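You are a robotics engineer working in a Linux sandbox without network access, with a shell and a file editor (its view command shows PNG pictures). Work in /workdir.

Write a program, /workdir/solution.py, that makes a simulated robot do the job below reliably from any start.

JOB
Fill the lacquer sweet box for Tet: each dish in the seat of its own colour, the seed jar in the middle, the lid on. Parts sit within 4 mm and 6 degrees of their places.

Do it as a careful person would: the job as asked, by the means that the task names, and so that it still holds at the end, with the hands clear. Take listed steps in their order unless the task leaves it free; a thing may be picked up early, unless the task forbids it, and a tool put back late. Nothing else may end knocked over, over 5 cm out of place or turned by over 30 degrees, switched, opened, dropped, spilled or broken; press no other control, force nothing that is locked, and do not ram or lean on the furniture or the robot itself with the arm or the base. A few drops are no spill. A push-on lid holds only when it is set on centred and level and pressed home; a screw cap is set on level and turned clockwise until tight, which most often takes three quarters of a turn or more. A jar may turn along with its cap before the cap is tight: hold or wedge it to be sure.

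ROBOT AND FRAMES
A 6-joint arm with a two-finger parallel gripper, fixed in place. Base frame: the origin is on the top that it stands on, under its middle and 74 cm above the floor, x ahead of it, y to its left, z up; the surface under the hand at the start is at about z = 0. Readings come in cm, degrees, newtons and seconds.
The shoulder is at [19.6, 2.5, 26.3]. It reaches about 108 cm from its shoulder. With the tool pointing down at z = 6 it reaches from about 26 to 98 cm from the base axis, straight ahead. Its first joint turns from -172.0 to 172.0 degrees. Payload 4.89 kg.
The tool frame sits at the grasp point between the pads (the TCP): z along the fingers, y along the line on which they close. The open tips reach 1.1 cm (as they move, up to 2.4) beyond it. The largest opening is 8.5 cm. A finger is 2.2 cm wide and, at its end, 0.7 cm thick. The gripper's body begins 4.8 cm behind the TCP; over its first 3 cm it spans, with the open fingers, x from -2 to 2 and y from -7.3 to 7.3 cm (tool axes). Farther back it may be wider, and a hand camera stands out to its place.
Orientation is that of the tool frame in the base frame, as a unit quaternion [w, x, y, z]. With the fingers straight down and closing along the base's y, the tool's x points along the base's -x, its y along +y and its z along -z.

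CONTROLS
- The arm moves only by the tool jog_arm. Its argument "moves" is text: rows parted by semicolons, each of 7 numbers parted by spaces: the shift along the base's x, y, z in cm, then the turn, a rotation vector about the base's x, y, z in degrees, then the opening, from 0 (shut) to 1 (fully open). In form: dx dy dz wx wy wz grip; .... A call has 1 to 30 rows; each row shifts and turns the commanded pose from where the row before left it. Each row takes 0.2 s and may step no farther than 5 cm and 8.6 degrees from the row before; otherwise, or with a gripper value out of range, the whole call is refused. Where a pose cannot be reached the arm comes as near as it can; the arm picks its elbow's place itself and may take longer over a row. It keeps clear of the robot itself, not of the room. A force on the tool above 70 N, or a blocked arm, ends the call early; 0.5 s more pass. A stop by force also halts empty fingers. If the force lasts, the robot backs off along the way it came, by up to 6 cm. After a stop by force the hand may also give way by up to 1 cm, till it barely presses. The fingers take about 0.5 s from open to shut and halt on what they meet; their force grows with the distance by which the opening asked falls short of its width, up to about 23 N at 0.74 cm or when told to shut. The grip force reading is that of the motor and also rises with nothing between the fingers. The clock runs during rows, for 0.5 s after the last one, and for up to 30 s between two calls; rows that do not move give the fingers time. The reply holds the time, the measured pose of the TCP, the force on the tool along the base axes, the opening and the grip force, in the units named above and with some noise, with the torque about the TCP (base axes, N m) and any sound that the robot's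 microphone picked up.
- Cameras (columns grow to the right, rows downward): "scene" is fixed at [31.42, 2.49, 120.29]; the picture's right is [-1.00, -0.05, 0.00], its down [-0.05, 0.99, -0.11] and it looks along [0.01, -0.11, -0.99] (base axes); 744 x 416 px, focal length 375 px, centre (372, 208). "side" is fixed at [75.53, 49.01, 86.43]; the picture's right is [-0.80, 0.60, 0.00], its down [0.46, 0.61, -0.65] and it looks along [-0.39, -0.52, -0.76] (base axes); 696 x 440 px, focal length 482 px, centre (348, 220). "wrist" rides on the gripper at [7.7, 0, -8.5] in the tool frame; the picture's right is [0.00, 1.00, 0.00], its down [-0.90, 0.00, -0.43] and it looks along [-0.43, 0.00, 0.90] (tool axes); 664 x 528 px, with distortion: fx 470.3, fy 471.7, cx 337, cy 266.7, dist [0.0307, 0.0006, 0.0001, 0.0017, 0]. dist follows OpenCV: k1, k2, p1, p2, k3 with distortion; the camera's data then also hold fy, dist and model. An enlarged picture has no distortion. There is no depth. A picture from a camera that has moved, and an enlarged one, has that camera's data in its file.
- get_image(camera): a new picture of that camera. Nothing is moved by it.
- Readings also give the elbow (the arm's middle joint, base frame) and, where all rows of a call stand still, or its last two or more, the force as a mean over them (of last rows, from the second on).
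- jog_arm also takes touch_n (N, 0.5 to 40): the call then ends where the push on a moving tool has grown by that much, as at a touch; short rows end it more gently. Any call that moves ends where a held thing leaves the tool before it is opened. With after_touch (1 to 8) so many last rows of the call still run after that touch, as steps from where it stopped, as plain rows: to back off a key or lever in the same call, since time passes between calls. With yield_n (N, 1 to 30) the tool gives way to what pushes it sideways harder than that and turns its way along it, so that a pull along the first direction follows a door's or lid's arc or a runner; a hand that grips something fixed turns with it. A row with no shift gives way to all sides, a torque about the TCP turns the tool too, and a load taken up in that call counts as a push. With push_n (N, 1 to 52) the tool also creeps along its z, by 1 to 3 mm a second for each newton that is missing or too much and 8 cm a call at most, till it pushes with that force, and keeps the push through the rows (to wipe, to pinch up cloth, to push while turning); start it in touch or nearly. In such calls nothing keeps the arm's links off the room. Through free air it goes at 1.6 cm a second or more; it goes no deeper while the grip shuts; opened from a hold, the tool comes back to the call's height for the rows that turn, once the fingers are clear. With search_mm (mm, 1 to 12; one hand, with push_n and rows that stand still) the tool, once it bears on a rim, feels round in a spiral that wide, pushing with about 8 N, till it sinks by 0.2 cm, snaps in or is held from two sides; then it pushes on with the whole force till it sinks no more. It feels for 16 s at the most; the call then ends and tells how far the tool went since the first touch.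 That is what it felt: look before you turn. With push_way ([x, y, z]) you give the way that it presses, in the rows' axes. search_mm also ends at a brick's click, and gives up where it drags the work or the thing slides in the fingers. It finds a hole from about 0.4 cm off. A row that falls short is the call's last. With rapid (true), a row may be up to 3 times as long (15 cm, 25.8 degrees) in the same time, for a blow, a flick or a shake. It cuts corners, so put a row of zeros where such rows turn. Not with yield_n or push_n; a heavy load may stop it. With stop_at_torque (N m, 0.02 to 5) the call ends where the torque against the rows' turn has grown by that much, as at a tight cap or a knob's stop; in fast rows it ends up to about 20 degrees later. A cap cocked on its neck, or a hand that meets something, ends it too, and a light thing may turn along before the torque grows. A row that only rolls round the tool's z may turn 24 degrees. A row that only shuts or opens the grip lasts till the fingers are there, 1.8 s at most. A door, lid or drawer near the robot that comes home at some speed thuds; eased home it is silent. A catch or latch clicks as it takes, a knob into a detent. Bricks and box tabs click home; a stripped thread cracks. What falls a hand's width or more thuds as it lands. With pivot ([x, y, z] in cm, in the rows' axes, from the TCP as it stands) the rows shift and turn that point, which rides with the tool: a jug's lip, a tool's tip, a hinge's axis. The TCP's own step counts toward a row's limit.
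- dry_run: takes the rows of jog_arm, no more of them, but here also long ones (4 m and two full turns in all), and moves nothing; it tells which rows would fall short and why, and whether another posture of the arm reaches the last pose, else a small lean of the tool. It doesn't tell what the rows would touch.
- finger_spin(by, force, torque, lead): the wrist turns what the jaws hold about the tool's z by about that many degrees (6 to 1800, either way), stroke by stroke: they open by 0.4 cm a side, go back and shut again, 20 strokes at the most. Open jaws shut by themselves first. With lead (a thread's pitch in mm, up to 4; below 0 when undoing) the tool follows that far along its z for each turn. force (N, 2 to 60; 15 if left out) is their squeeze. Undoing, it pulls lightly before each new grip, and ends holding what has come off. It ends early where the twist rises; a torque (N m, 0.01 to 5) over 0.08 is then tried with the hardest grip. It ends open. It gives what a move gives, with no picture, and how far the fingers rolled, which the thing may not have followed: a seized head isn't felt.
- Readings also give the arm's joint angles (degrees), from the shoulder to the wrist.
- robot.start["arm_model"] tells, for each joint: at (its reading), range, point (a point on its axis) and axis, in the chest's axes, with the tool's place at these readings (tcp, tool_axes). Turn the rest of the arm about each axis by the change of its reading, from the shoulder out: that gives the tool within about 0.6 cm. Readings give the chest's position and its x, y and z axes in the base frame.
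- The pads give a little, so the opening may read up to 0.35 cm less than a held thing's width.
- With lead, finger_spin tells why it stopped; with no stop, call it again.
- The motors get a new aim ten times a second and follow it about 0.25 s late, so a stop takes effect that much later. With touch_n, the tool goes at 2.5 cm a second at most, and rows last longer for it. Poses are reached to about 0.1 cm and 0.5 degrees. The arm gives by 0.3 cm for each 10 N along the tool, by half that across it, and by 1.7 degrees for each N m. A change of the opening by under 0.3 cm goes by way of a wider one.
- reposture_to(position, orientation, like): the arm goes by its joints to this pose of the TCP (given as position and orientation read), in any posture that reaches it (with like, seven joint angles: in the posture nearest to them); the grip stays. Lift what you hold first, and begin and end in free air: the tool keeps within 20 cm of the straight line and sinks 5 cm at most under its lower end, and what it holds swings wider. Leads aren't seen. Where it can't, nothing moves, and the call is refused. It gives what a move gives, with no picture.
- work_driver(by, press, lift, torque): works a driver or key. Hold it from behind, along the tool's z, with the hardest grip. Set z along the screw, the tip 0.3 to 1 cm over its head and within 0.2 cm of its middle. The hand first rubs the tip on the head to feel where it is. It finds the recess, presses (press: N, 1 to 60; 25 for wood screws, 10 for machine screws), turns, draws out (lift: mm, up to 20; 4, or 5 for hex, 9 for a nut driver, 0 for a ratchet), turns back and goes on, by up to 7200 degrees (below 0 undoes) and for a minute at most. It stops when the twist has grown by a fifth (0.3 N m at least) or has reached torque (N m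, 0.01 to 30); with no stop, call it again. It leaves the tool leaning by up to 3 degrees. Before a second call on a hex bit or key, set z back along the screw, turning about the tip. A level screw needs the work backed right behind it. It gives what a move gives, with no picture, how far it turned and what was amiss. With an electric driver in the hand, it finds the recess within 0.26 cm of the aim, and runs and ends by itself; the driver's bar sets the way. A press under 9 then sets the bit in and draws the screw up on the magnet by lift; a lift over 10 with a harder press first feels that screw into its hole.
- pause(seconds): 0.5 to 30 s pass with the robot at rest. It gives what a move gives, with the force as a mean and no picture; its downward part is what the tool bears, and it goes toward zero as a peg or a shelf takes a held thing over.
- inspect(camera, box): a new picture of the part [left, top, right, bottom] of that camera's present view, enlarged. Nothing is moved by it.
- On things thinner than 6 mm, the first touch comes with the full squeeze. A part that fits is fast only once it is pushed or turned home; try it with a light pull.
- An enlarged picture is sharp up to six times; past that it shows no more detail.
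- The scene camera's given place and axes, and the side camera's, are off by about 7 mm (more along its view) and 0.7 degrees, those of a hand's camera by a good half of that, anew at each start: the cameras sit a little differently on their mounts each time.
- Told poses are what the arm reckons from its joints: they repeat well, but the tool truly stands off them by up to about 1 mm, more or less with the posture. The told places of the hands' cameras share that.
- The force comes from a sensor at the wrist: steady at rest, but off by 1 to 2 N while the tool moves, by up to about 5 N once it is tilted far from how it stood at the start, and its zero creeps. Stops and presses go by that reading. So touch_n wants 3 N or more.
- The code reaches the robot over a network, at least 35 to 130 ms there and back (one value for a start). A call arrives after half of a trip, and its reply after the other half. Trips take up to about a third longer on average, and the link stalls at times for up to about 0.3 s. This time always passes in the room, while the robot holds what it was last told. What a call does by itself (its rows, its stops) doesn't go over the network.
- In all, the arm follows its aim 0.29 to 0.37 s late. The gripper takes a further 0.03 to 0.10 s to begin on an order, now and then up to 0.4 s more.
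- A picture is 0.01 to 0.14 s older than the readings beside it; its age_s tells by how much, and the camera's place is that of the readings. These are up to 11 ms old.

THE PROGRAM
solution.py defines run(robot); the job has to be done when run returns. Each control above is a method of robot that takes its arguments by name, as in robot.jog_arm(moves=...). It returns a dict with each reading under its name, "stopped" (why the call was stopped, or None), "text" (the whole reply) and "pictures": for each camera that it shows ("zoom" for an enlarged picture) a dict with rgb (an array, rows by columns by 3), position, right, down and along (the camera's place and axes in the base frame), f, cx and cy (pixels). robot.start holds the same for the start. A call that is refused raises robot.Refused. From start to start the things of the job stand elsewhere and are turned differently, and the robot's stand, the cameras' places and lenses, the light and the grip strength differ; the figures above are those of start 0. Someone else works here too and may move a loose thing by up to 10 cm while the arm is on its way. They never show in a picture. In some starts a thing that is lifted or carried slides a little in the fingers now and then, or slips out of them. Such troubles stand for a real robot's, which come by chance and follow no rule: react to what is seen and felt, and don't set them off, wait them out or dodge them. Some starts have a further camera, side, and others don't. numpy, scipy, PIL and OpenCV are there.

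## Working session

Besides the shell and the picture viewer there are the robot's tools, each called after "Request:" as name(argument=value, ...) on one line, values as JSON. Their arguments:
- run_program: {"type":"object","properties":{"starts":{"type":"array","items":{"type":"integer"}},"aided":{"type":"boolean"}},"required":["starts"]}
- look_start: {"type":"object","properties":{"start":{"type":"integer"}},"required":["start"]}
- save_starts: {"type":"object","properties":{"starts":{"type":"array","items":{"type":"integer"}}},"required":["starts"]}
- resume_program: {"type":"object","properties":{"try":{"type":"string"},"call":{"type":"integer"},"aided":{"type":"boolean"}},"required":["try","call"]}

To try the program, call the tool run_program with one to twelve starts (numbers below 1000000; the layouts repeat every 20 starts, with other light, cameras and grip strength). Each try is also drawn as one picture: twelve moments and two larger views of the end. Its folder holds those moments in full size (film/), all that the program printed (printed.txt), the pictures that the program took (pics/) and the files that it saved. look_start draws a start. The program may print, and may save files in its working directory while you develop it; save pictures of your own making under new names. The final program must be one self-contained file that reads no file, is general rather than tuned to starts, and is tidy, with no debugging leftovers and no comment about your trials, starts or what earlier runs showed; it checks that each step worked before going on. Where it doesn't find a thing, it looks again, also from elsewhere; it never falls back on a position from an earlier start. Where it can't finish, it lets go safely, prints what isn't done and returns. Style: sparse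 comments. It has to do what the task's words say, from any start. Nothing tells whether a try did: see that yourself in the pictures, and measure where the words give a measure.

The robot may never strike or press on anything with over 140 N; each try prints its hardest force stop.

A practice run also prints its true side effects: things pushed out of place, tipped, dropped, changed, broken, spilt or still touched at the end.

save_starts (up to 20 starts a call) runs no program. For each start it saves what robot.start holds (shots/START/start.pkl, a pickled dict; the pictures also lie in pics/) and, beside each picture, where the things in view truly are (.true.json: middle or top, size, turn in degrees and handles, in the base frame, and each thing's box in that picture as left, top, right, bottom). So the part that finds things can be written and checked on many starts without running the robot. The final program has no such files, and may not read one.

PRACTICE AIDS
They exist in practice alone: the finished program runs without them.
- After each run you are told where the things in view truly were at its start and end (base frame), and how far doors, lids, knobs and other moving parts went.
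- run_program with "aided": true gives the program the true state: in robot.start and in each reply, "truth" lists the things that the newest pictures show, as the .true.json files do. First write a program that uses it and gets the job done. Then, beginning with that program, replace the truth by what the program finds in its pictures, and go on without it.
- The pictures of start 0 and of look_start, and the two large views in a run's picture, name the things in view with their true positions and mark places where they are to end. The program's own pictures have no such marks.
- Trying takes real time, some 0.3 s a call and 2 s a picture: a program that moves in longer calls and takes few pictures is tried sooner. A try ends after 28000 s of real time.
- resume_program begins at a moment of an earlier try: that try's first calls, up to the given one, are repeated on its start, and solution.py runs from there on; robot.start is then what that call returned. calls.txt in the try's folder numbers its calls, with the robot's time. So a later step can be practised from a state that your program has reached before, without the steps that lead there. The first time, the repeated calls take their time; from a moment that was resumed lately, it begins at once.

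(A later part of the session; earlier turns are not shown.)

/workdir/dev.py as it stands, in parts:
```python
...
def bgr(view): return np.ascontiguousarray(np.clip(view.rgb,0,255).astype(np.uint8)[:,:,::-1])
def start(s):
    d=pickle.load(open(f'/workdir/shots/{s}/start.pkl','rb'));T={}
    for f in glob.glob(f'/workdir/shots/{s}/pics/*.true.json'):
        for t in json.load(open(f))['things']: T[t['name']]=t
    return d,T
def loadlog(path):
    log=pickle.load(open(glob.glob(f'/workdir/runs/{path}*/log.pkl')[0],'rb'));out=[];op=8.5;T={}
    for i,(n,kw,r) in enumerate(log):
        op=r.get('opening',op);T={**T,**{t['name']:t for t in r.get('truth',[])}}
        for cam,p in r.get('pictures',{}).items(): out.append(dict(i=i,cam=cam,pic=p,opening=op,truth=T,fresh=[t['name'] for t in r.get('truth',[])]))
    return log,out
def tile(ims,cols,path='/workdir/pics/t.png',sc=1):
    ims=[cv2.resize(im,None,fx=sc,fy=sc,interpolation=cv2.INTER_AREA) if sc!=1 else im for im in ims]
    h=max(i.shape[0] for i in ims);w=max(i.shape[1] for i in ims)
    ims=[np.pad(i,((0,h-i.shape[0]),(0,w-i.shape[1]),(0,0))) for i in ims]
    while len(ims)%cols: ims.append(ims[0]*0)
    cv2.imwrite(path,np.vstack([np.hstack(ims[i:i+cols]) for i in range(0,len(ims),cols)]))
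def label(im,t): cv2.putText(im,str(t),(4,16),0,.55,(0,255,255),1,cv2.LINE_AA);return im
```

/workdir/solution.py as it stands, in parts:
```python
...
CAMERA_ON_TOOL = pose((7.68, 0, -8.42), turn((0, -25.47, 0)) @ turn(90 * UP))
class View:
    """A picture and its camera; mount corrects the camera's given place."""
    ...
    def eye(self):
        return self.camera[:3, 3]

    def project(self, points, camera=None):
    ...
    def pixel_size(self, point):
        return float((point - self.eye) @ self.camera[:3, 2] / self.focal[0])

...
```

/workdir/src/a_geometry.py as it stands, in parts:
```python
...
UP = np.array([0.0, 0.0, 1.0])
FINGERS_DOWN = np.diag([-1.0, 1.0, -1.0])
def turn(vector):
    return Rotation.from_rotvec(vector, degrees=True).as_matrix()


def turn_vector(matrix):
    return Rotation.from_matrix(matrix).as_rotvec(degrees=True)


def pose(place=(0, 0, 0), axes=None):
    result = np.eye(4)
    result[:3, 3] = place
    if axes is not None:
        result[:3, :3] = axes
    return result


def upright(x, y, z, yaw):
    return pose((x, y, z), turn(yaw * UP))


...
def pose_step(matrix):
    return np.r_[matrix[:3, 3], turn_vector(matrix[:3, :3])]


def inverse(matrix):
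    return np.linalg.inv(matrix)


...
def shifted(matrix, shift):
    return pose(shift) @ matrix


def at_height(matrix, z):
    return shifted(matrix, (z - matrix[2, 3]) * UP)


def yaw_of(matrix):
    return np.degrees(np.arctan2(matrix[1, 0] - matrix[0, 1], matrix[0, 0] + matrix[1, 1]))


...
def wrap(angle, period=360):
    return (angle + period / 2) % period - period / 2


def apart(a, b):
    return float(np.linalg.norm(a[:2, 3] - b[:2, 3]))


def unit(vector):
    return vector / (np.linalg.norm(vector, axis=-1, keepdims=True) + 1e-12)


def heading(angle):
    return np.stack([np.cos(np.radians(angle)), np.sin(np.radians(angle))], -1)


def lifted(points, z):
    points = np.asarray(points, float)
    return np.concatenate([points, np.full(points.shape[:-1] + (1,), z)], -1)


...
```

```bash
cd /workdir && cat > src/c_arm.py <<'EOF'


# ---------------------------------------------------------------- the arm

FULL_OPENING = 8.5
WRIST_LENGTH = 24.2
ROLL_LIMIT = 168


def tool_pose(place, yaw, lean=(0, 0, 0)):
    """A positive lean about y takes the wrist away from the camera's side."""
    return pose(place, turn(yaw * UP) @ turn(lean) @ FINGERS_DOWN)


def tool_angles(tool):
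    axes = tool[:3, :3] @ FINGERS_DOWN
    yaw = yaw_of(axes)
    return yaw, turn_vector(turn(-yaw * UP) @ axes)


def wrist_of(tool):
    return tool[:3, 3] - WRIST_LENGTH * tool[:3, 2]


class Arm:
    """Moves the tool. Poses are in the frame in which the wrist camera's place is given."""

    def __init__(self, robot):
        self.robot, start = robot, robot.start
        model = start["arm_model"]
        self.axis = np.array(model["point"][0][:2])
        out = np.array(model["point"][-1][:2]) - self.axis
        self.sidestep = float(out @ heading(model["at"][0] + 90))
        self.offset = np.zeros(3)
        self.read(start)
        self.aim = self.pose.copy()
        self.grip = min(self.opening / FULL_OPENING, 1.0)

    def read(self, reply):
        w, x, y, z = reply["orientation"]
        self.pose = pose(np.array(reply["position"]) + self.offset, Rotation.from_quat([x, y, z, w]).as_matrix())
        self.opening = reply["opening"]
        self.force = np.array(reply.get("mean force", reply["force"]))
        self.stopped = reply["stopped"]

    def register(self, hand):
        change = hand[:3, 3] - self.pose[:3, 3]
        if np.linalg.norm(change) < 0.6:
            self.offset += change
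            self.aim, self.pose = shifted(self.aim, change), hand.copy()

    def polar(self, place):
        out = place[:2] - self.axis
        return np.linalg.norm(out), angle_of(out)

    def bearing(self, place):
        """Angle of the first joint when the wrist is over this place."""
        radius, angle = self.polar(place)
        return angle - np.degrees(np.arcsin(np.clip(self.sidestep / radius, -1, 1)))

    def roll(self, tool):
        return wrap(tool_angles(tool)[0] - self.bearing(wrist_of(tool)))

    def within(self, tool, nearest, farthest=np.inf):
        """The pose, shifted so that the wrist keeps within these distances from the first joint."""
        radius, angle = self.polar(wrist_of(tool))
        return shifted(tool, lifted((np.clip(radius, nearest, farthest) - radius) * heading(angle), 0))

    def path(self, a, b):
        """Poses from a to b, round the base, turning the way that the last joint allows."""
        ends = []
        for end in (a, b):
            yaw, lean = tool_angles(end)
            ends.append([*self.polar(end[:3, 3]), end[2, 3], yaw, self.polar(wrist_of(end))[0], *lean])
        first, change = np.array(ends[0]), np.subtract(ends[1], ends[0])
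        change[1] = wrap(change[1])
        twist = change[1] + self.roll(b) - self.roll(a)
        change[3] = twist + wrap(change[3] - twist)
        bulge = min(0.002 * abs(change[3]) * np.linalg.norm(first[5:] + change[5:] / 2), 8)

        def at(share):
            radius, angle, z, yaw, wrist, *lean = first + share * change
            tool = tool_pose(lifted(self.axis + radius * heading(angle), z), yaw, lean)
            return self.within(tool, min(wrist + bulge * np.sin(np.pi * share), 38))
        return at

    def waypoints(self, a, b, speed):
        at = self.path(a, b)
        rows = self.rows(a, [at(share) for share in np.arange(1, 25) / 24])
        need = 24 * max(np.linalg.norm(rows[:, :3], axis=1).max() / 4.7,
                        np.linalg.norm(rows[:, 3:], axis=1).max() / 8.2) / speed
        if need < 0.4:
            return [b]
        ramp = min(2, int(need))
        pace = np.minimum(np.arange(1, int(need) + ramp + 3), ramp + 1).astype(float)
        pace = np.minimum(pace, pace[::-1])
        return [at(share) for share in np.cumsum(pace) / pace.sum()]

    @staticmethod
    def rows(start, poses):
        return np.array([np.r_[b[:3, 3] - a[:3, 3], turn_vector(b[:3, :3] @ a[:3, :3].T)]
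                         for a, b in zip([start, *poses], poses)])

    def text(self, poses):
        return ";".join(" ".join(f"{v:.4f}" for v in (*row, self.grip)) for row in self.rows(self.aim, poses))

    def jog(self, poses, **options):
        """Run through the poses; False if the arm was stopped or fell short."""
        for part in np.array_split(np.array(poses), -(-len(poses) // 30)):
            self.read(self.robot.jog_arm(moves=self.text(part), **options))
            miss = pose_step(inverse(part[-1]) @ self.pose)
            if self.stopped or np.linalg.norm(miss[:3]) > 0.7 or np.linalg.norm(miss[3:]) > 3:
                self.aim = self.pose.copy()
                return False
            self.aim = part[-1]
        return True

    def go(self, *targets, speed=1.0, opening=None, **options):
        if opening is not None:
            self.grip = min(opening / FULL_OPENING, 1.0)
        poses = [p for a, b in zip([self.aim, *targets], targets) for p in self.waypoints(a, b, speed)]
        return self.jog(poses + ([] if options else [poses[-1]]), **options)

    def set_opening(self, opening):
        self.grip = min(opening / FULL_OPENING, 1.0)
        self.jog([self.aim] * 3)

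    def samples(self, targets):
        poses = []
        for a, b in zip(targets, targets[1:]):
            count = 1 if apart(a, b) < 8 and abs(self.roll(a) - self.roll(b)) < 30 else 6
            poses += map(self.path(a, b), np.arange(1, count + 1) / count)
        return poses

    def reaches(self, *targets):
        if any(abs(self.roll(target)) > ROLL_LIMIT for target in targets):
            return False
        try:
            reply = self.robot.dry_run(moves=self.text(self.samples([self.aim, *targets])))
        except self.robot.Refused:
            return False
        return "every row is in reach" in reply["text"]

    def gaze(self, point, place, yaw):
        """A pose near place from which the wrist camera has the point in view, clear of the fingers."""
        sight = turn((0, -19, 0)) @ UP
        bearing = self.bearing(place)
        tool = tool_pose(place, bearing + np.clip(wrap(yaw - bearing), -140, 140))
        for _ in range(6):
            tool = self.within(tool, 31, 72)
            wanted = unit(point - (tool @ CAMERA_ON_TOOL)[:3, 3])
            tool[:3, :3] = turn(np.degrees(np.cross(tool[:3, :3] @ sight, wanted))) @ tool[:3, :3]
        return self.within(tool, 31, 72)
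EOF
python3 - <<'EOF'
s=open('/workdir/src/a_geometry.py').read()
s=s.replace('''def lifted(points, z):''','''def angle_of(vector):
    return np.degrees(np.arctan2(vector[1], vector[0]))


def lifted(points, z):''')
open('/workdir/src/a_geometry.py','w').write(s)
EOF
cat > exp5.py <<'EOF'

def run(robot):
    arm = Arm(robot)
    def look(camera="wrist"):
        v = View(robot.get_image(camera=camera)["pictures"][camera], np.eye(4), arm.opening if camera == "wrist" else None)
        if camera == "wrist": arm.register(v.hand)
        return v
    def tp(name):
        t = robot.truth[name]; c = t['centre']
        return upright(c[0], c[1], c[2] - t['size'][2] / 2, t['yaw'] - 90)
    box = tp('lacquer sweet box')
    c = box[:3, 3] + 2 * UP
    for roll, z in ((-85, 16), (85, 16), (0, 22)):
        t = arm.gaze(c, lifted(c[:2], z), arm.bearing(c) + roll)
        print(tool_angles(t), t[:3, 3], arm.go(t, opening=8.5))
        look()
    names = [n for n in robot.truth if any(k in n for k in ('dish', 'jar', 'lid', 'sweet box'))]
    for camera in ('scene', 'side'):
        v = look(camera)
        for n in names:
            p = tp(n)[:3, 3] + 3 * UP
            px = v.project(p); half = (18 if 'lacquer' in n else 11) / v.pixel_size(p)
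            h, w = v.rgb.shape[:2]
            b = np.clip(np.r_[px - half, px + half], 0, [w, h, w, h]).round().astype(int).tolist()
            try:
                r = robot.inspect(camera=camera, box=b)
                print(camera, n, b, r['pictures']['zoom']['rgb'].shape, r['pictures']['zoom']['f'])
            except robot.Refused as e:
                print(e)
    for k, n in enumerate(names):
        if 'sweet box' in n: continue
        p = tp(n); c2 = p[:3, 3] + 3 * UP
        d = unit((c - c2)[:2])
        t = arm.gaze(c2, lifted(c2[:2] + 9 * d, 19), angle_of(-d))
        print(n, tool_angles(t), t[:3, 3], arm.go(t, opening=8.5))
        look()
        if 'dish' not in n: continue
        p = tp(n)
        opts = [p @ tool_pose((0, 0, 8), a, (0, l, 0)) for l in ((30, 0) if k % 2 else (0, 20)) for a in (90, -90)]
        def ok(g):
            lean = tool_angles(g)[1][1]
            return (wrist_of(g) - c2)[:2] @ d > 0.3 * 24 * np.sin(np.radians(lean)) if lean > 5 else g[:2, 0] @ d > 0
        opts = [g for g in opts if ok(g) and arm.reaches(at_height(g, 13), g)]
        if not opts: continue
        g = opts[0]
        print('   near', tool_angles(g), arm.go(at_height(arm.aim, 13), at_height(g, 13), g, opening=6.7))
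        look()
        arm.go(at_height(g, 13), at_height(t, 13))
EOF
cat src/[a-c]_*.py exp5.py devlog.py > solution.py
```

```text
(no output)
```

Request:
run_program(starts=[1,5,7,9,14,15,17,24], aided=true)

```text
start 1: the program ran to its end; ended at 105 s after 73 calls; force stops 1, the hardest at 70 N; side effects: none; picture: runs/008_start1/film.png
truly, at the start (base frame, cm): lacquer sweet box middle [33.0, -8.0, 1.6], turned 90.0 degrees; blue sweet dish middle [51.5, -49.1, 1.8], turned 168.0 degrees; red sweet dish middle [52.2, -38.6, 1.8], turned 178.0 degrees; white sweet dish middle [55.0, -23.3, 1.8], turned 110.0 degrees; green sweet dish middle [21.2, -53.4, 2.6], turned -129.0 degrees; pink sweet dish middle [18.0, -39.8, 2.6], turned -163.0 degrees; yellow sweet dish middle [28.2, -33.0, 2.6], turned -92.0 degrees; seed jar middle [48.1, -1.0, 2.8], turned 8.0 degrees; lacquer lid middle [31.3, 27.0, 5.4], turned 83.0 degrees; bamboo board middle [29.7, 23.6, 0.6], turned 83.0 degrees
truly, at the end (base frame, cm): lacquer sweet box middle [33.0, -8.0, 1.6], turned 90.0 degrees; blue sweet dish middle [51.5, -49.1, 1.8], turned 168.0 degrees; red sweet dish middle [52.2, -38.6, 1.8], turned 178.0 degrees; white sweet dish middle [55.0, -23.3, 1.8], turned 110.0 degrees; green sweet dish middle [21.2, -53.4, 2.6], turned -129.0 degrees; pink sweet dish middle [18.0, -39.8, 2.6], turned -163.0 degrees; yellow sweet dish middle [29.4, -38.4, 2.6], turned -95.0 degrees; seed jar middle [48.1, -1.0, 2.8], turned 8.0 degrees; lacquer lid middle [31.3, 27.0, 5.4], turned 83.0 degrees; bamboo board middle [29.7, 23.6, 0.6], turned 83.0 degrees
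 yellow sweet dish [175, 187, 292, 303] (440, 696, 3) 2069.7
side seed jar [370, 224, 495, 348] (440, 696, 3) 1936.2
side lacquer lid [437, 106, 609, 279] (440, 696, 3) 1387.8
blue sweet dish (np.float64(-65.76645844741584), array([  0.  , -24.55,   0.  ])) [ 47.81 -40.89  19.  ] True
   near (np.float64(167.99999999999997), array([-0., 30.,  0.])) True
red sweet dish (np.float64(-57.89374404488216), array([  0.  , -24.55,  -0.  ])) [ 47.42 -30.98  19.  ] True
   near (np.float64(-1.999999999999994), array([0., 0., 0.])) True
white sweet dish (np.float64(-34.81685785978389), array([  0.  , -24.55,   0.  ])) [ 47.61 -18.16  19.  ] True
   near (np.float64(109.99999999999999), array([ 0., 30., -0.])) True
green sweet dish (np.float64(-104.56948765307027), array([ -0.  , -26.37,  -0.  ])) [ 23.46 -44.69  19.  ] True
   near (np.float64(-129.00000000000003), array([0., 0., 0.])) True
   [55] t=72.2 [21.38, -52.47, 12.21] [2.2, 0.3, 0.9] 6.72 stops so far: 1, the hardest at 70 N | stopped in row 6: the force on the tool passed its limit at 70 N (the readings are from after the stop); the commanded pose is now the measured one
   [56] t=74.8 [22.09, -32.19, 18.94] [-0.5, 1.3, -0.1] 8.52 stops so far: 1, the hardest at 70 N
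pink sweet dish (np.float64(-115.98701393087312), array([ -1.07, -25.92,   0.  ])) [ 22.15 -32.02  19.  ] True
   [60] t=81.6 [17.97, -39.98, 8.86] [-0.3, 2.3, 0.7] 6.72 stops so far: 1, the hardest at 70 N
   near (np.float64(17.000000000000036), array([ 0., 30., -0.])) True
   [62] t=87.3 [22.23, -32.12, 12.88] [0.0, 0.8, 0.4] 6.72 stops so far: 1, the hardest at 70 N
   [63] t=89.5 [30.88, -24.74, 18.89] [-0.6, 1.3, 0.1] 8.52 stops so far: 1, the hardest at 70 N
yellow sweet dish (np.float64(-102.43832828190071), array([ -2.4 , -25.54,   0.  ])) [ 30.76 -24.7   19.  ] True
   [67] t=93.5 [28.19, -33.15, 8.86] [0.0, -0.3, -0.1] 6.72 stops so far: 1, the hardest at 70 N
   near (np.float64(-92.00000000000001), array([ 0.,  0., -0.])) True
   [69] t=96.4 [30.76, -25.02, 13.04] [-0.2, 1.0, 0.5] 6.72 stops so far: 1, the hardest at 70 N
   [70] t=101.2 [42.16, -5.66, 18.93] [-0.1, -0.3, -1.4] 8.52 stops so far: 1, the hardest at 70 N
seed jar (np.float64(27.17290374359781), array([  4.02, -20.28,  -0.  ])) [42.17 -5.4  19.  ] True
   [72] t=104.7 [34.26, 18.96, 18.93] [0.0, 0.8, -1.3] 8.52 stops so far: 1, the hardest at 70 N
lacquer lid (np.float64(96.55082310449507), array([  6.47, -24.42,  -0.  ])) [34.11 19.04 19.  ] True
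real 105 s cpu 1 s

start 5: the program ran to its end; ended at 90 s after 69 calls; force stops 0; side effects: none; picture: runs/008_start5/film.png
truly, at the start (base frame, cm): lacquer sweet box middle [44.8, 1.9, 1.6], turned -165.0 degrees; blue sweet dish middle [44.0, -35.4, 2.3], turned -55.0 degrees; red sweet dish middle [55.9, -23.1, 1.8], turned 100.0 degrees; white sweet dish middle [17.9, -26.2, 2.6], turned 136.0 degrees; green sweet dish middle [29.0, -45.1, 2.6], turned -167.0 degrees; pink sweet dish middle [28.9, -32.4, 2.6], turned 105.0 degrees; yellow sweet dish middle [35.8, -21.5, 2.6], turned 132.0 degrees; seed jar middle [51.2, 23.3, 2.8], turned 117.0 degrees; lacquer lid middle [32.2, 37.0, 5.4], turned 90.0 degrees; bamboo board middle [28.4, -32.5, 0.6], turned 105.0 degrees
truly, at the end (base frame, cm): lacquer sweet box middle [44.8, 1.9, 1.6], turned -165.0 degrees; blue sweet dish middle [49.7, -30.8, 1.8], turned -64.0 degrees; red sweet dish middle [55.9, -23.1, 1.8], turned 100.0 degrees; white sweet dish middle [17.9, -26.2, 2.6], turned 136.0 degrees; green sweet dish middle [29.0, -45.1, 2.6], turned -167.0 degrees; pink sweet dish middle [28.9, -32.4, 2.6], turned 105.0 degrees; yellow sweet dish middle [35.8, -21.5, 2.6], turned 132.0 degrees; seed jar middle [51.2, 23.3, 2.8], turned 117.0 degrees; lacquer lid middle [32.2, 37.0, 5.4], turned 90.0 degrees; bamboo board middle [31.0, 33.5, 0.6], turned 90.0 degrees
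] True
(np.float64(-17.36621763405623), array([-0.  ,  5.93,  0.  ])) [44.8  1.9 22. ] True
scene lacquer sweet box [269, 127, 397, 255] (416, 744, 3) 1275.7
scene blue sweet dish [315, 37, 387, 110] (416, 744, 3) 2236.8
scene red sweet dish [270, 70, 344, 144] (416, 744, 3) 2206.6
scene white sweet dish [398, 71, 472, 146] (416, 744, 3) 2177.2
scene green sweet dish [367, 14, 439, 85] (416, 744, 3) 2299.9
scene pink sweet dish [363, 50, 436, 123] (416, 744, 3) 2236.8
scene yellow sweet dish [336, 80, 411, 155] (416, 744, 3) 2177.2
scene seed jar [258, 224, 340, 305] (416, 744, 3) 2015.9
scene lacquer lid [294, 255, 434, 395] (416, 744, 3) 1166.4
side lacquer sweet box [318, 165, 523, 369] (440, 696, 3) 1268.9
side blue sweet dish [153, 295, 291, 433] (440, 696, 3) 1875.8
side red sweet dish [255, 322, 396, 440] (440, 696, 3) 2193.7
side white sweet dish [152, 158, 272, 278] (440, 696, 3) 2157.2
side green sweet dish [66, 249, 198, 381] (440, 696, 3) 1961.1
side pink sweet dish [139, 216, 267, 344] (440, 696, 3) 2022.4
side yellow sweet dish [214, 220, 342, 348] (440, 696, 3) 2022.4
side seed jar [479, 182, 601, 304] (440, 696, 3) 2121.8
side lacquer lid [444, 50, 624, 230] (440, 696, 3) 1438.1
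blue sweet dish (np.float64(-91.22867552801361), array([ -0.  , -25.67,   0.  ])) [ 44.19 -26.4   19.  ] True
   near (np.float64(-55.00000000000003), array([ 0.,  0., -0.])) True
red sweet dish (np.float64(-66.05877894557088), array([  0.  , -24.55,   0.  ])) [ 52.25 -14.87  19.  ] True
   near (np.float64(-79.99999999999999), array([0., 0., 0.])) True
white sweet dish (np.float64(-138.2789646506024), array([-11.87, -25.73,  -0.  ])) [ 26.99 -22.81  19.  ] True
   near (np.float64(-43.99999999999999), array([ 0.,  0., -0.])) True
green sweet dish (np.float64(-108.5811112087015), array([  0.  , -26.37,   0.  ])) [ 31.87 -36.57  19.  ] True
   near (np.float64(-167.0), array([ 0.,  0., -0.])) True
pink sweet dish (np.float64(-114.87040410854082), array([  0.  , -26.37,   0.  ])) [ 32.69 -24.23  19.  ] True
   near (np.float64(-74.99999999999999), array([ 0.,  0., -0.])) True
yellow sweet dish (np.float64(-111.03751102542182), array([ -0.  , -26.37,   0.  ])) [ 39.03 -13.1   19.  ] True
   near (np.float64(-47.99999999999999), array([0., 0., 0.])) True
seed jar (np.float64(73.34989450139695), array([  0.  , -24.55,  -0.  ])) [48.62 14.68 19.  ] True
lacquer lid (np.float64(109.7468366054261), array([  0.  , -26.49,  -0.  ])) [35.24 28.53 19.  ] True
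real 95 s cpu 1 s

start 7: the program ran to its end; ended at 104 s after 74 calls; force stops 0; side effects: none; picture: runs/008_start7/film.png
truly, at the start (base frame, cm): lacquer sweet box middle [32.4, -8.8, 1.6], turned 87.0 degrees; blue sweet dish middle [51.6, -40.0, 1.8], turned -22.0 degrees; red sweet dish middle [47.8, -52.3, 2.1], turned -13.0 degrees; white sweet dish middle [43.7, -27.2, 2.6], turned 14.0 degrees; green sweet dish middle [27.8, -52.3, 2.6], turned -147.0 degrees; pink sweet dish middle [31.5, -39.5, 2.6], turned 90.0 degrees; yellow sweet dish middle [21.6, -31.6, 2.6], turned -161.0 degrees; seed jar middle [59.6, 3.1, 2.8], turned 110.0 degrees; lacquer lid middle [29.3, 27.0, 5.4], turned 86.0 degrees
truly, at the end (base frame, cm): lacquer sweet box middle [32.4, -8.8, 1.6], turned 87.0 degrees; blue sweet dish middle [51.6, -40.0, 1.8], turned -22.0 degrees; red sweet dish middle [47.8, -52.3, 2.1], turned -13.0 degrees; white sweet dish middle [43.7, -27.2, 2.6], turned 14.0 degrees; green sweet dish middle [27.8, -52.3, 2.6], turned -147.0 degrees; pink sweet dish middle [31.5, -39.5, 2.6], turned 90.0 degrees; yellow sweet dish middle [21.6, -31.6, 2.6], turned -161.0 degrees; seed jar middle [59.6, 3.1, 2.8], turned 110.0 degrees; lacquer lid middle [29.3, 27.0, 5.4], turned 86.0 degrees; bamboo board middle [27.8, 23.6, 0.6], turned 86.0 degrees
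  ] True
(np.float64(-48.72492926429201), array([-4.54, 13.87, -0.  ])) [35.41 -9.8  22.  ] True
scene lacquer sweet box [307, 137, 449, 279] (416, 744, 3) 1674.2
scene blue sweet dish [241, 279, 334, 372] (416, 744, 3) 2556.3
scene red sweet dish [186, 284, 279, 377] (416, 744, 3) 2556.3
scene white sweet dish [281, 229, 371, 320] (416, 744, 3) 2612.5
scene green sweet dish [163, 209, 252, 298] (416, 744, 3) 2671.2
scene pink sweet dish [217, 203, 306, 293] (416, 744, 3) 2641.5
scene yellow sweet dish [236, 158, 322, 245] (416, 744, 3) 2732.6
scene seed jar [421, 243, 512, 334] (416, 744, 3) 2612.5
scene lacquer lid [431, 79, 569, 216] (416, 744, 3) 1735.3
side lacquer sweet box [274, 128, 417, 270] (440, 696, 3) 1315.6
side blue sweet dish [228, 86, 303, 162] (440, 696, 3) 2458.2
side red sweet dish [241, 60, 312, 131] (440, 696, 3) 2631.3
side white sweet dish [255, 110, 336, 190] (440, 696, 3) 2335.3
side green sweet dish [305, 53, 376, 123] (440, 696, 3) 2668.9
side pink sweet dish [297, 79, 372, 154] (440, 696, 3) 2490.9
side yellow sweet dish [333, 93, 411, 170] (440, 696, 3) 2426.2
side seed jar [189, 204, 284, 300] (440, 696, 3) 1946.1
side lacquer lid [297, 242, 474, 420] (440, 696, 3) 1049.6
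blue sweet dish (np.float64(-58.3924977537511), array([  0.  , -24.55,  -0.  ])) [ 46.88 -32.34  19.  ] True
   near (np.float64(158.00000000000003), array([ 0., 30., -0.])) True
red sweet dish (np.float64(-70.50486647068078), array([ -0.  , -25.22,  -0.  ])) [ 44.8  -43.82  19.  ] True
   near (np.float64(-13.000000000000018), array([ 0.,  0., -0.])) True
white sweet dish (np.float64(-59.41514875363001), array([ -1.4 , -24.61,  -0.  ])) [ 39.87 -19.88  19.  ] True
   near (np.float64(-166.0), array([-0., 30.,  0.])) True
green sweet dish (np.float64(-96.03643004515165), array([  0.  , -26.37,  -0.  ])) [ 28.75 -43.35  19.  ] True
   near (np.float64(-147.00000000000003), array([0., 0., 0.])) True
pink sweet dish (np.float64(-91.67919989372301), array([ -0.  , -26.37,  -0.  ])) [ 31.76 -30.5   19.  ] True
   near (np.float64(89.99999999999999), array([ 0., 30.,  0.])) True
yellow sweet dish (np.float64(-118.51210426338082), array([ -5.91, -24.98,   0.  ])) [ 27.17 -24.96  19.  ] True
   near (np.float64(-161.0), array([ 0.,  0., -0.])) True
seed jar (np.float64(23.629377730656824), array([  0.  , -24.55,   0.  ])) [51.35 -0.51 19.  ] True
lacquer lid (np.float64(99.09744171119456), array([  7.99, -23.55,  -0.  ])) [32.84 19.54 19.  ] True
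real 109 s cpu 1 s

start 9: the program ran to its end; ended at 89 s after 70 calls; force stops 0; side effects: none; picture: runs/008_start9/film.png
truly, at the start (base frame, cm): lacquer sweet box middle [28.3, 17.3, 1.6], turned 134.0 degrees; blue sweet dish middle [60.2, -4.9, 2.6], turned 152.0 degrees; red sweet dish middle [63.8, 5.6, 1.8], turned 129.0 degrees; white sweet dish middle [55.6, 19.3, 1.8], turned -104.0 degrees; green sweet dish middle [79.6, -2.6, 1.8], turned -17.0 degrees; pink sweet dish middle [52.5, -17.8, 2.6], turned 54.0 degrees; yellow sweet dish middle [39.4, -9.4, 2.6], turned -79.0 degrees; seed jar middle [38.9, 44.3, 2.8], turned 7.0 degrees; lacquer lid middle [3.7, 41.9, 5.4], turned 135.0 degrees; bamboo board middle [5.3, 38.5, 0.6], turned 135.0 degrees
truly, at the end (base frame, cm): lacquer sweet box middle [28.3, 17.3, 1.6], turned 134.0 degrees; blue sweet dish middle [54.3, -4.7, 2.6], turned 148.0 degrees; red sweet dish middle [63.8, 5.6, 1.8], turned 129.0 degrees; white sweet dish middle [55.6, 19.3, 1.8], turned -104.0 degrees; green sweet dish middle [79.6, -2.6, 1.8], turned -17.0 degrees; pink sweet dish middle [52.5, -17.8, 2.6], turned 54.0 degrees; yellow sweet dish middle [39.4, -9.4, 2.6], turned -79.0 degrees; seed jar middle [38.9, 44.3, 2.8], turned 7.0 degrees; lacquer lid middle [3.7, 41.9, 5.4], turned 135.0 degrees; bamboo board middle [5.3, 38.5, 0.6], turned 135.0 degrees
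truly, parts that move: racket key slides from 0 (shut) to 2 (open) mm: -0 at the start, -0 to -0 on the way, -0 at the end
 16.  ] True
(np.float64(8.180141768584951), array([-3.9 , 12.92,  0.  ])) [30.49 19.   22.  ] True
scene lacquer sweet box [316, 112, 438, 234] (416, 744, 3) 1759.2
scene blue sweet dish [282, 255, 362, 336] (416, 744, 3) 2649.7
scene red sweet dish [322, 261, 402, 341] (416, 744, 3) 2682.8
scene white sweet dish [365, 222, 444, 301] (416, 744, 3) 2716.8
scene green sweet dish [302, 325, 386, 408] (416, 744, 3) 2585.9
scene pink sweet dish [231, 238, 311, 318] (416, 744, 3) 2682.8
scene yellow sweet dish [254, 188, 332, 265] (416, 744, 3) 2787.4
scene seed jar [437, 151, 513, 226] (416, 744, 3) 2861.7
scene lacquer lid [380, 24, 497, 141] (416, 744, 3) 1834.4
side lacquer sweet box [309, 132, 457, 280] (440, 696, 3) 1389.5
side blue sweet dish [193, 243, 298, 348] (440, 696, 3) 1958.5
side red sweet dish [233, 271, 342, 379] (440, 696, 3) 1904.1
side white sweet dish [310, 253, 416, 359] (440, 696, 3) 1940.1
side green sweet dish [158, 331, 276, 440] (440, 696, 3) 1886.7
side pink sweet dish [157, 203, 255, 301] (440, 696, 3) 2098.4
side yellow sweet dish [217, 169, 310, 262] (440, 696, 3) 2211.2
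side seed jar [442, 218, 542, 318] (440, 696, 3) 2056.5
side lacquer lid [427, 85, 564, 222] (440, 696, 3) 1501.1
blue sweet dish (np.float64(-34.835012764059144), array([ -0.  , -26.37,   0.  ])) [52.81  0.24 19.  ] True
   near (np.float64(-27.999999999999996), array([0., 0., 0.])) True
red sweet dish (np.float64(-18.24105521616859), array([ -0.  , -24.55,  -0.  ])) [55.25  8.42 19.  ] True
   near (np.float64(-50.999999999999986), array([ 0.,  0., -0.])) True
white sweet dish (np.float64(4.190007725523835), array([  0.  , -24.55,  -0.  ])) [46.62 18.64 19.  ] True
   near (np.float64(-104.0), array([-0., 30.,  0.])) True
green sweet dish (np.float64(-21.20198175703128), array([  0.  , -24.55,   0.  ])) [71.21  0.65 19.  ] True
   near (np.float64(-17.000000000000004), array([0., 0., 0.])) True
pink sweet dish (np.float64(-55.41534108533436), array([ -0.  , -26.37,   0.  ])) [ 47.39 -10.39  19.  ] True
   near (np.float64(53.99999999999999), array([ 0., 30., -0.])) True
yellow sweet dish (np.float64(-70.43740173801334), array([ -6.14, -24.7 ,  -0.  ])) [38.28 -0.9  19.  ] True
   near (np.float64(-79.00000000000001), array([ 0.,  0., -0.])) True
seed jar (np.float64(68.56539587058195), array([  0.  , -24.55,   0.  ])) [35.61 35.92 19.  ] True
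lacquer lid (np.float64(135.6600374878788), array([  0.92, -26.11,  -0.  ])) [10.22 35.93 19.  ] True
real 95 s cpu 1 s

start 14: the program ran to its end; ended at 78 s after 61 calls; force stops 0; side effects: none; picture: runs/008_start14/film.png
truly, at the start (base frame, cm): lacquer sweet box middle [32.6, -47.1, 1.6], turned 90.0 degrees; blue sweet dish middle [40.0, -94.3, 2.6], turned 106.0 degrees; red sweet dish middle [30.8, -82.6, 2.6], turned -180.0 degrees; white sweet dish middle [57.1, -57.7, 1.8], turned -159.0 degrees; green sweet dish middle [29.6, -91.8, 2.6], turned -92.0 degrees; pink sweet dish middle [19.8, -86.8, 2.6], turned 100.0 degrees; yellow sweet dish middle [22.5, -74.4, 2.6], turned 172.0 degrees; seed jar middle [49.0, -40.1, 2.8], turned 144.0 degrees; lacquer lid middle [35.1, -12.3, 5.4], turned -84.0 degrees
truly, at the end (base frame, cm): lacquer sweet box middle [32.6, -47.1, 1.6], turned 90.0 degrees; blue sweet dish middle [40.0, -94.3, 2.6], turned 106.0 degrees; red sweet dish middle [30.8, -82.6, 2.6], turned -180.0 degrees; white sweet dish middle [57.1, -57.7, 1.8], turned -159.0 degrees; green sweet dish middle [29.6, -91.8, 2.6], turned -92.0 degrees; pink sweet dish middle [19.8, -86.8, 2.6], turned 100.0 degrees; yellow sweet dish middle [22.5, -74.4, 2.6], turned 172.0 degrees; seed jar middle [49.0, -40.1, 2.8], turned 144.0 degrees; lacquer lid middle [35.1, -12.3, 5.4], turned -84.0 degrees; bamboo board middle [28.6, -16.4, 0.6], turned 91.0 degrees
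50444873), array([0.  , 0.16, 0.  ])) [ 32.6 -47.1  16. ] True
(np.float64(10.118266495551266), array([-0.  ,  0.16,  0.  ])) [ 32.6 -47.1  16. ] True
(np.float64(-74.88173350444873), array([0.  , 5.93, 0.  ])) [ 32.6 -47.1  22. ] True
scene lacquer sweet box [299, 143, 425, 269] (416, 744, 3) 1422.1
scene blue sweet dish [200, 75, 273, 148] (416, 744, 3) 2454.6
scene red sweet dish [249, 81, 322, 155] (416, 744, 3) 2421.4
scene white sweet dish [234, 199, 312, 277] (416, 744, 3) 2297.2
scene green sweet dish [232, 59, 305, 131] (416, 744, 3) 2488.6
scene pink sweet dish [268, 50, 340, 122] (416, 744, 3) 2488.6
scene yellow sweet dish [288, 82, 361, 155] (416, 744, 3) 2454.6
scene seed jar [297, 224, 376, 303] (416, 744, 3) 2268.1
scene lacquer lid [377, 236, 510, 370] (416, 744, 3) 1337.2
side lacquer sweet box [254, 149, 390, 285] (440, 696, 3) 1955.6
side blue sweet dish [95, 193, 180, 279] (440, 696, 3) 3092.5
side red sweet dish [148, 168, 230, 250] (440, 696, 3) 3243.4
side white sweet dish [228, 249, 320, 341] (440, 696, 3) 2890.8
side green sweet dish [115, 164, 197, 246] (440, 696, 3) 3243.4
side pink sweet dish [142, 139, 221, 218] (440, 696, 3) 3366.5
side yellow sweet dish [184, 146, 264, 226] (440, 696, 3) 3324.4
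side seed jar [303, 224, 392, 312] (440, 696, 3) 3022.2
side lacquer lid [386, 155, 523, 292] (440, 696, 3) 1941.3
blue sweet dish (np.float64(-78.36948073294081), array([  6.18, -50.52,   0.  ])) [ 31.68 -67.26  19.  ] True
red sweet dish (np.float64(-90.86673960246513), array([  5.05, -36.83,   0.  ])) [ 29.37 -68.1   19.  ] True
   near (np.float64(180.0), array([0., 0., 0.])) True
white sweet dish (np.float64(-23.395869840570953), array([ -0.  , -24.55,  -0.  ])) [ 48.84 -54.13  19.  ] True
   near (np.float64(-158.99999999999997), array([ 0., 30., -0.])) True
green sweet dish (np.float64(-90.08655526546121), array([  8.77, -46.22,   0.  ])) [ 26.2  -69.11  19.  ] True
pink sweet dish (np.float64(-104.3098911130845), array([  8.71, -38.98,   0.  ])) [ 20.91 -70.44  19.  ] True
   near (np.float64(-79.99999999999999), array([0., 0., 0.])) True
yellow sweet dish (np.float64(-110.3026276623562), array([ -0.  , -26.37,   0.  ])) [ 25.62 -65.96  19.  ] True
   near (np.float64(172.0), array([ 0.,  0., -0.])) True
seed jar (np.float64(23.114207983326835), array([ -0.  , -24.55,  -0.  ])) [ 40.72 -43.63  19.  ] True
lacquer lid (np.float64(81.88631787145152), array([  2.15, -26.42,  -0.  ])) [ 34.46 -21.28  19.  ] True
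real 92 s cpu 1 s

start 15: the program ran to its end; ended at 100 s after 71 calls; force stops 0; side effects: none; picture: runs/008_start15/film.png
truly, at the start (base frame, cm): lacquer sweet box middle [32.2, -14.2, 1.6], turned 93.0 degrees; blue sweet dish middle [20.0, -38.9, 2.6], turned -43.0 degrees; red sweet dish middle [32.3, -52.6, 2.6], turned -178.0 degrees; white sweet dish middle [44.6, -34.6, 2.2], turned -41.0 degrees; green sweet dish middle [48.5, -46.0, 1.8], turned -92.0 degrees; pink sweet dish middle [19.2, -50.4, 2.6], turned 23.0 degrees; yellow sweet dish middle [30.1, -35.7, 2.6], turned -92.0 degrees; seed jar middle [52.5, -21.2, 2.8], turned -29.0 degrees; lacquer lid middle [33.7, 23.3, 5.4], turned 121.0 degrees; bamboo board middle [29.1, -46.1, 0.6], turned 88.0 degrees
truly, at the end (base frame, cm): lacquer sweet box middle [32.2, -14.2, 1.6], turned 93.0 degrees; blue sweet dish middle [20.0, -38.9, 2.6], turned -43.0 degrees; red sweet dish middle [32.3, -52.6, 2.6], turned -178.0 degrees; white sweet dish middle [44.6, -34.6, 2.2], turned -41.0 degrees; green sweet dish middle [48.5, -46.0, 1.8], turned -92.0 degrees; pink sweet dish middle [19.2, -50.4, 2.6], turned 23.0 degrees; yellow sweet dish middle [30.1, -35.7, 2.6], turned -92.0 degrees; seed jar middle [52.5, -21.2, 2.8], turned -29.0 degrees; lacquer lid middle [33.7, 23.3, 5.4], turned 121.0 degrees; bamboo board middle [28.9, 19.2, 0.6], turned 85.0 degrees
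65878853494), array([-1.57,  9.  ,  0.  ])) [ 33.25 -14.77  22.  ] True
scene lacquer sweet box [282, 153, 422, 293] (416, 744, 3) 1698.1
scene blue sweet dish [217, 136, 300, 220] (416, 744, 3) 2830.2
scene red sweet dish [158, 179, 244, 265] (416, 744, 3) 2764.3
scene white sweet dish [225, 226, 313, 314] (416, 744, 3) 2701.5
scene green sweet dish [178, 241, 267, 330] (416, 744, 3) 2671.2
scene pink sweet dish [173, 134, 257, 217] (416, 744, 3) 2864.3
scene yellow sweet dish [225, 172, 311, 257] (416, 744, 3) 2796.9
scene seed jar [277, 257, 367, 347] (416, 744, 3) 2641.5
scene lacquer lid [428, 158, 569, 299] (416, 744, 3) 1686.1
side lacquer sweet box [209, 159, 401, 351] (440, 696, 3) 1312.0
side blue sweet dish [168, 148, 270, 250] (440, 696, 3) 2469.7
side red sweet dish [76, 164, 183, 272] (440, 696, 3) 2332.5
side white sweet dish [112, 210, 235, 332] (440, 696, 3) 2064.8
side green sweet dish [45, 212, 167, 335] (440, 696, 3) 2048.0
side pink sweet dish [125, 140, 224, 239] (440, 696, 3) 2544.5
side yellow sweet dish [153, 171, 264, 281] (440, 696, 3) 2290.1
side seed jar [150, 249, 286, 385] (440, 696, 3) 1852.3
side lacquer lid [402, 189, 618, 405] (440, 696, 3) 1166.2
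blue sweet dish (np.float64(-116.28601549589645), array([  0.  , -26.37,  -0.  ])) [ 23.99 -30.83  19.  ] True
   near (np.float64(-43.0), array([ 0.,  0., -0.])) True
red sweet dish (np.float64(-89.85079257814327), array([ -0.  , -26.37,   0.  ])) [ 32.28 -43.6   19.  ] True
   near (np.float64(-178.00000000000003), array([ 0.,  0., -0.])) True
white sweet dish (np.float64(-58.706961004079815), array([  0.  , -25.44,   0.  ])) [ 39.93 -26.91  19.  ] True
   near (np.float64(139.00000000000003), array([-0., 30.,  0.])) True
green sweet dish (np.float64(-62.86129310341955), array([  0.  , -24.55,   0.  ])) [ 44.39 -37.99  19.  ] True
   near (np.float64(-92.00000000000001), array([ 0.,  0., -0.])) True
pink sweet dish (np.float64(-109.75402643843057), array([  0.  , -26.37,   0.  ])) [ 22.24 -41.93  19.  ] True
   near (np.float64(22.999999999999993), array([ 0., 30., -0.])) True
yellow sweet dish (np.float64(-95.88511555636944), array([ -0.42, -26.17,  -0.  ])) [ 31.15 -26.85  19.  ] True
   near (np.float64(-92.00000000000001), array([ 0.,  0., -0.])) True
seed jar (np.float64(-19.025606037568682), array([ -0.  , -24.55,   0.  ])) [ 43.99 -18.27  19.  ] True
lacquer lid (np.float64(91.72819452204212), array([  7.02, -24.5 ,  -0.  ])) [35.99 15.09 19.  ] True
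real 109 s cpu 1 s

start 17: the program ran to its end; ended at 100 s after 70 calls; force stops 0; side effects: none; picture: runs/008_start17/film.png
truly, at the start (base frame, cm): lacquer sweet box middle [33.1, -7.3, 1.6], turned 87.0 degrees; blue sweet dish middle [22.0, -53.2, 2.6], turned -1.0 degrees; red sweet dish middle [25.4, -44.8, 2.6], turned 163.0 degrees; white sweet dish middle [38.3, -30.1, 2.6], turned 88.0 degrees; green sweet dish middle [19.8, -33.4, 2.6], turned 155.0 degrees; pink sweet dish middle [51.1, -34.0, 1.8], turned -124.0 degrees; yellow sweet dish middle [40.1, -52.4, 2.6], turned 80.0 degrees; seed jar middle [53.8, -2.5, 2.8], turned -109.0 degrees; lacquer lid middle [32.2, 27.0, 5.4], turned 90.0 degrees
truly, at the end (base frame, cm): lacquer sweet box middle [33.1, -7.3, 1.6], turned 87.0 degrees; blue sweet dish middle [22.0, -53.2, 2.6], turned -1.0 degrees; red sweet dish middle [25.4, -44.8, 2.6], turned 163.0 degrees; white sweet dish middle [38.3, -30.1, 2.6], turned 88.0 degrees; green sweet dish middle [19.8, -33.4, 2.6], turned 155.0 degrees; pink sweet dish middle [51.1, -34.0, 1.8], turned -124.0 degrees; yellow sweet dish middle [40.1, -52.4, 2.6], turned 80.0 degrees; seed jar middle [53.8, -2.5, 2.8], turned -109.0 degrees; lacquer lid middle [32.2, 27.0, 5.4], turned 90.0 degrees; bamboo board middle [31.0, 23.5, 0.6], turned 90.0 degrees
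truly, parts that move: racket key slides from 0 (shut) to 2 (open) mm: -0 at the start, -0 to -0 on the way, -0 at the end
.93 -8.06 16.  ] True
(np.float64(-44.956700356376935), array([-4.15, 13.3 , -0.  ])) [35.93 -8.06 22.  ] True
scene lacquer sweet box [299, 148, 439, 288] (416, 744, 3) 1698.1
scene blue sweet dish [497, 116, 581, 200] (416, 744, 3) 2830.2
scene red sweet dish [463, 122, 547, 206] (416, 744, 3) 2830.2
scene white sweet dish [389, 113, 473, 197] (416, 744, 3) 2830.2
scene green sweet dish [440, 162, 526, 248] (416, 744, 3) 2764.3
scene pink sweet dish [374, 70, 456, 152] (416, 744, 3) 2899.2
scene yellow sweet dish [454, 65, 536, 147] (416, 744, 3) 2899.2
scene seed jar [269, 122, 352, 206] (416, 744, 3) 2830.2
scene lacquer lid [182, 222, 328, 368] (416, 744, 3) 1628.3
side lacquer sweet box [315, 133, 480, 298] (440, 696, 3) 1278.1
side blue sweet dish [131, 263, 258, 391] (440, 696, 3) 1647.6
side red sweet dish [183, 244, 306, 367] (440, 696, 3) 1714.6
side white sweet dish [292, 231, 411, 350] (440, 696, 3) 1772.2
side green sweet dish [212, 199, 323, 310] (440, 696, 3) 1899.9
side pink sweet dish [332, 280, 462, 410] (440, 696, 3) 1622.2
side yellow sweet dish [202, 314, 343, 440] (440, 696, 3) 1673.7
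side seed jar [441, 192, 549, 300] (440, 696, 3) 1952.7
side lacquer lid [400, 71, 539, 210] (440, 696, 3) 1517.2
blue sweet dish (np.float64(-103.59483633407496), array([ -0.  , -26.37,   0.  ])) [ 24.12 -44.45  19.  ] True
   near (np.float64(179.0), array([0., 0., 0.])) True
red sweet dish (np.float64(-101.60345336687655), array([ -0.  , -26.37,   0.  ])) [ 27.21 -35.98  19.  ] True
   near (np.float64(-16.999999999999982), array([0., 0., 0.])) True
white sweet dish (np.float64(-77.9991854239658), array([ -1.19, -25.58,   0.  ])) [ 36.86 -21.56  19.  ] True
   near (np.float64(88.0), array([ 0., 30., -0.])) True
green sweet dish (np.float64(-120.63617897407029), array([ -6.22, -24.89,  -0.  ])) [ 25.68 -27.05  19.  ] True
   near (np.float64(155.0), array([ 0.,  0., -0.])) True
pink sweet dish (np.float64(-56.013832890351416), array([  0.  , -24.55,  -0.  ])) [ 46.07 -26.54  19.  ] True
   near (np.float64(56.00000000000003), array([-0., 30.,  0.])) True
yellow sweet dish (np.float64(-81.17748158806086), array([  0.  , -26.37,   0.  ])) [ 38.72 -43.51  19.  ] True
   near (np.float64(-99.99999999999999), array([ 0.,  0., -0.])) True
seed jar (np.float64(13.437115422564672), array([  0.56, -23.44,  -0.  ])) [45.56 -4.65 19.  ] True
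lacquer lid (np.float64(94.52025866539205), array([  5.17, -24.74,  -0.  ])) [34.36 18.82 19.  ] True
real 106 s cpu 1 s

start 24: the program ran to its end; ended at 101 s after 72 calls; force stops 0; side effects: none; picture: runs/008_start24/film.png
truly, at the start (base frame, cm): lacquer sweet box middle [33.0, -8.0, 1.6], turned 90.0 degrees; blue sweet dish middle [50.4, -32.3, 1.8], turned -5.0 degrees; red sweet dish middle [49.3, -42.5, 1.8], turned 102.0 degrees; white sweet dish middle [21.7, -30.0, 2.6], turned -6.0 degrees; green sweet dish middle [23.2, -51.3, 2.6], turned 122.0 degrees; pink sweet dish middle [34.0, -39.4, 2.6], turned -171.0 degrees; yellow sweet dish middle [31.2, -29.1, 2.6], turned -92.0 degrees; seed jar middle [18.5, 19.5, 3.6], turned 138.0 degrees; lacquer lid middle [39.3, 27.6, 5.4], turned -10.0 degrees; bamboo board middle [27.3, 25.0, 0.6], turned 78.0 degrees
truly, at the end (base frame, cm): lacquer sweet box middle [33.0, -8.0, 1.6], turned 90.0 degrees; blue sweet dish middle [50.4, -32.3, 1.8], turned -5.0 degrees; red sweet dish middle [49.3, -42.5, 1.8], turned 102.0 degrees; white sweet dish middle [21.7, -30.0, 2.6], turned -6.0 degrees; green sweet dish middle [23.2, -51.3, 2.6], turned 122.0 degrees; pink sweet dish middle [34.0, -39.4, 2.6], turned -171.0 degrees; yellow sweet dish middle [31.2, -29.1, 2.6], turned -92.0 degrees; seed jar middle [18.5, 19.5, 3.6], turned 138.0 degrees; lacquer lid middle [39.3, 27.6, 5.4], turned -10.0 degrees; bamboo board middle [27.3, 25.0, 0.6], turned 78.0 degrees
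-8.81 16.  ] True
(np.float64(-46.23810613671249), array([-4.  , 13.07,  0.  ])) [35.72 -8.81 22.  ] True
scene lacquer sweet box [299, 174, 438, 314] (416, 744, 3) 1698.1
scene blue sweet dish [222, 261, 311, 350] (416, 744, 3) 2671.2
scene red sweet dish [182, 254, 270, 343] (416, 744, 3) 2671.2
scene white sweet dish [246, 156, 330, 239] (416, 744, 3) 2864.3
scene green sweet dish [165, 157, 249, 240] (416, 744, 3) 2864.3
scene pink sweet dish [203, 197, 289, 283] (416, 744, 3) 2764.3
scene yellow sweet dish [245, 189, 330, 274] (416, 744, 3) 2796.9
scene seed jar [434, 155, 517, 238] (416, 744, 3) 2864.3
scene lacquer lid [436, 204, 580, 347] (416, 744, 3) 1662.5
side lacquer sweet box [285, 139, 456, 310] (440, 696, 3) 1323.0
side blue sweet dish [287, 289, 415, 417] (440, 696, 3) 1767.4
side red sweet dish [236, 323, 370, 440] (440, 696, 3) 1933.6
side white sweet dish [199, 197, 310, 307] (440, 696, 3) 2056.6
side green sweet dish [105, 263, 228, 387] (440, 696, 3) 1824.4
side pink sweet dish [196, 258, 319, 381] (440, 696, 3) 1839.2
side yellow sweet dish [232, 219, 347, 334] (440, 696, 3) 1967.2
side seed jar [357, 88, 445, 176] (440, 696, 3) 2570.8
side lacquer lid [415, 78, 566, 230] (440, 696, 3) 1488.3
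blue sweet dish (np.float64(-54.39546601956688), array([ -0.  , -24.55,  -0.  ])) [ 45.16 -24.98  19.  ] True
   near (np.float64(175.0), array([-0., 30.,  0.])) True
red sweet dish (np.float64(-64.71096268734188), array([  0.  , -24.55,  -0.  ])) [ 45.46 -34.36  19.  ] True
   near (np.float64(-78.0), array([0., 0., 0.])) True
white sweet dish (np.float64(-119.49605721669597), array([ -5.29, -24.99,   0.  ])) [ 27.22 -23.38  19.  ] True
   near (np.float64(-6.000000000000012), array([-0., 30.,  0.])) True
green sweet dish (np.float64(-102.75278225170513), array([ -0.  , -26.37,   0.  ])) [ 25.19 -42.52  19.  ] True
   near (np.float64(-57.99999999999999), array([ 0.,  0., -0.])) True
pink sweet dish (np.float64(-88.17591016762388), array([ -0.  , -26.37,  -0.  ])) [ 33.71 -30.4   19.  ] True
   near (np.float64(-171.0), array([ 0.,  0., -0.])) True
yellow sweet dish (np.float64(-96.64461740992355), array([ -3.02, -25.29,  -0.  ])) [ 33.07 -20.69  19.  ] True
   near (np.float64(-92.00000000000001), array([ 0.,  0., -0.])) True
seed jar (np.float64(128.61967400642382), array([ 28.2 , -23.49,   0.  ])) [31.5  17.62 19.  ] True
lacquer lid (np.float64(80.01119931504358), array([  0.06, -26.46,   0.  ])) [37.78 18.75 19.  ] True
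real 102 s cpu 1 s
```

```bash
cd /workdir; ls runs
```

```text
002_start0
003_start0
004_start19
005_start0
006_start0
007_start0
008_start1
008_start14
008_start15
008_start17
008_start24
008_start5
008_start7
008_start9
```

```bash
cd /workdir && python3 - <<'EOF'
from dev import *
log,P=loadlog('008_start1/')
for i in (52,53,54,55,56):
    n,kw,r=log[i]; print(i,n,kw.get('moves','')[:600]); print('   ',r['text'][:420].replace('\n',' | '))
ims=[label(bgr(View(p['pic'])),p['i']) for p in P if p['cam']=='wrist' and 48<=p['i']<=55]
ims+= [bgr(View(log[0][2]['pictures'][c])) for c in ('scene','side')]
tile(ims,2)
EOF
```

```text
Traceback (most recent call last):
  File "<stdin>", line 2, in <module>
  File "/workdir/dev.py", line 18, in loadlog
    log=pickle.load(open(glob.glob(f'/workdir/runs/{path}*/log.pkl')[0],'rb'));out=[];op=8.5;T={}
                         ~~~~~~~~~~~~~~~~~~~~~~~~~~~~~~~~~~~~~~~~~~~^^^
IndexError: list index out of range
```

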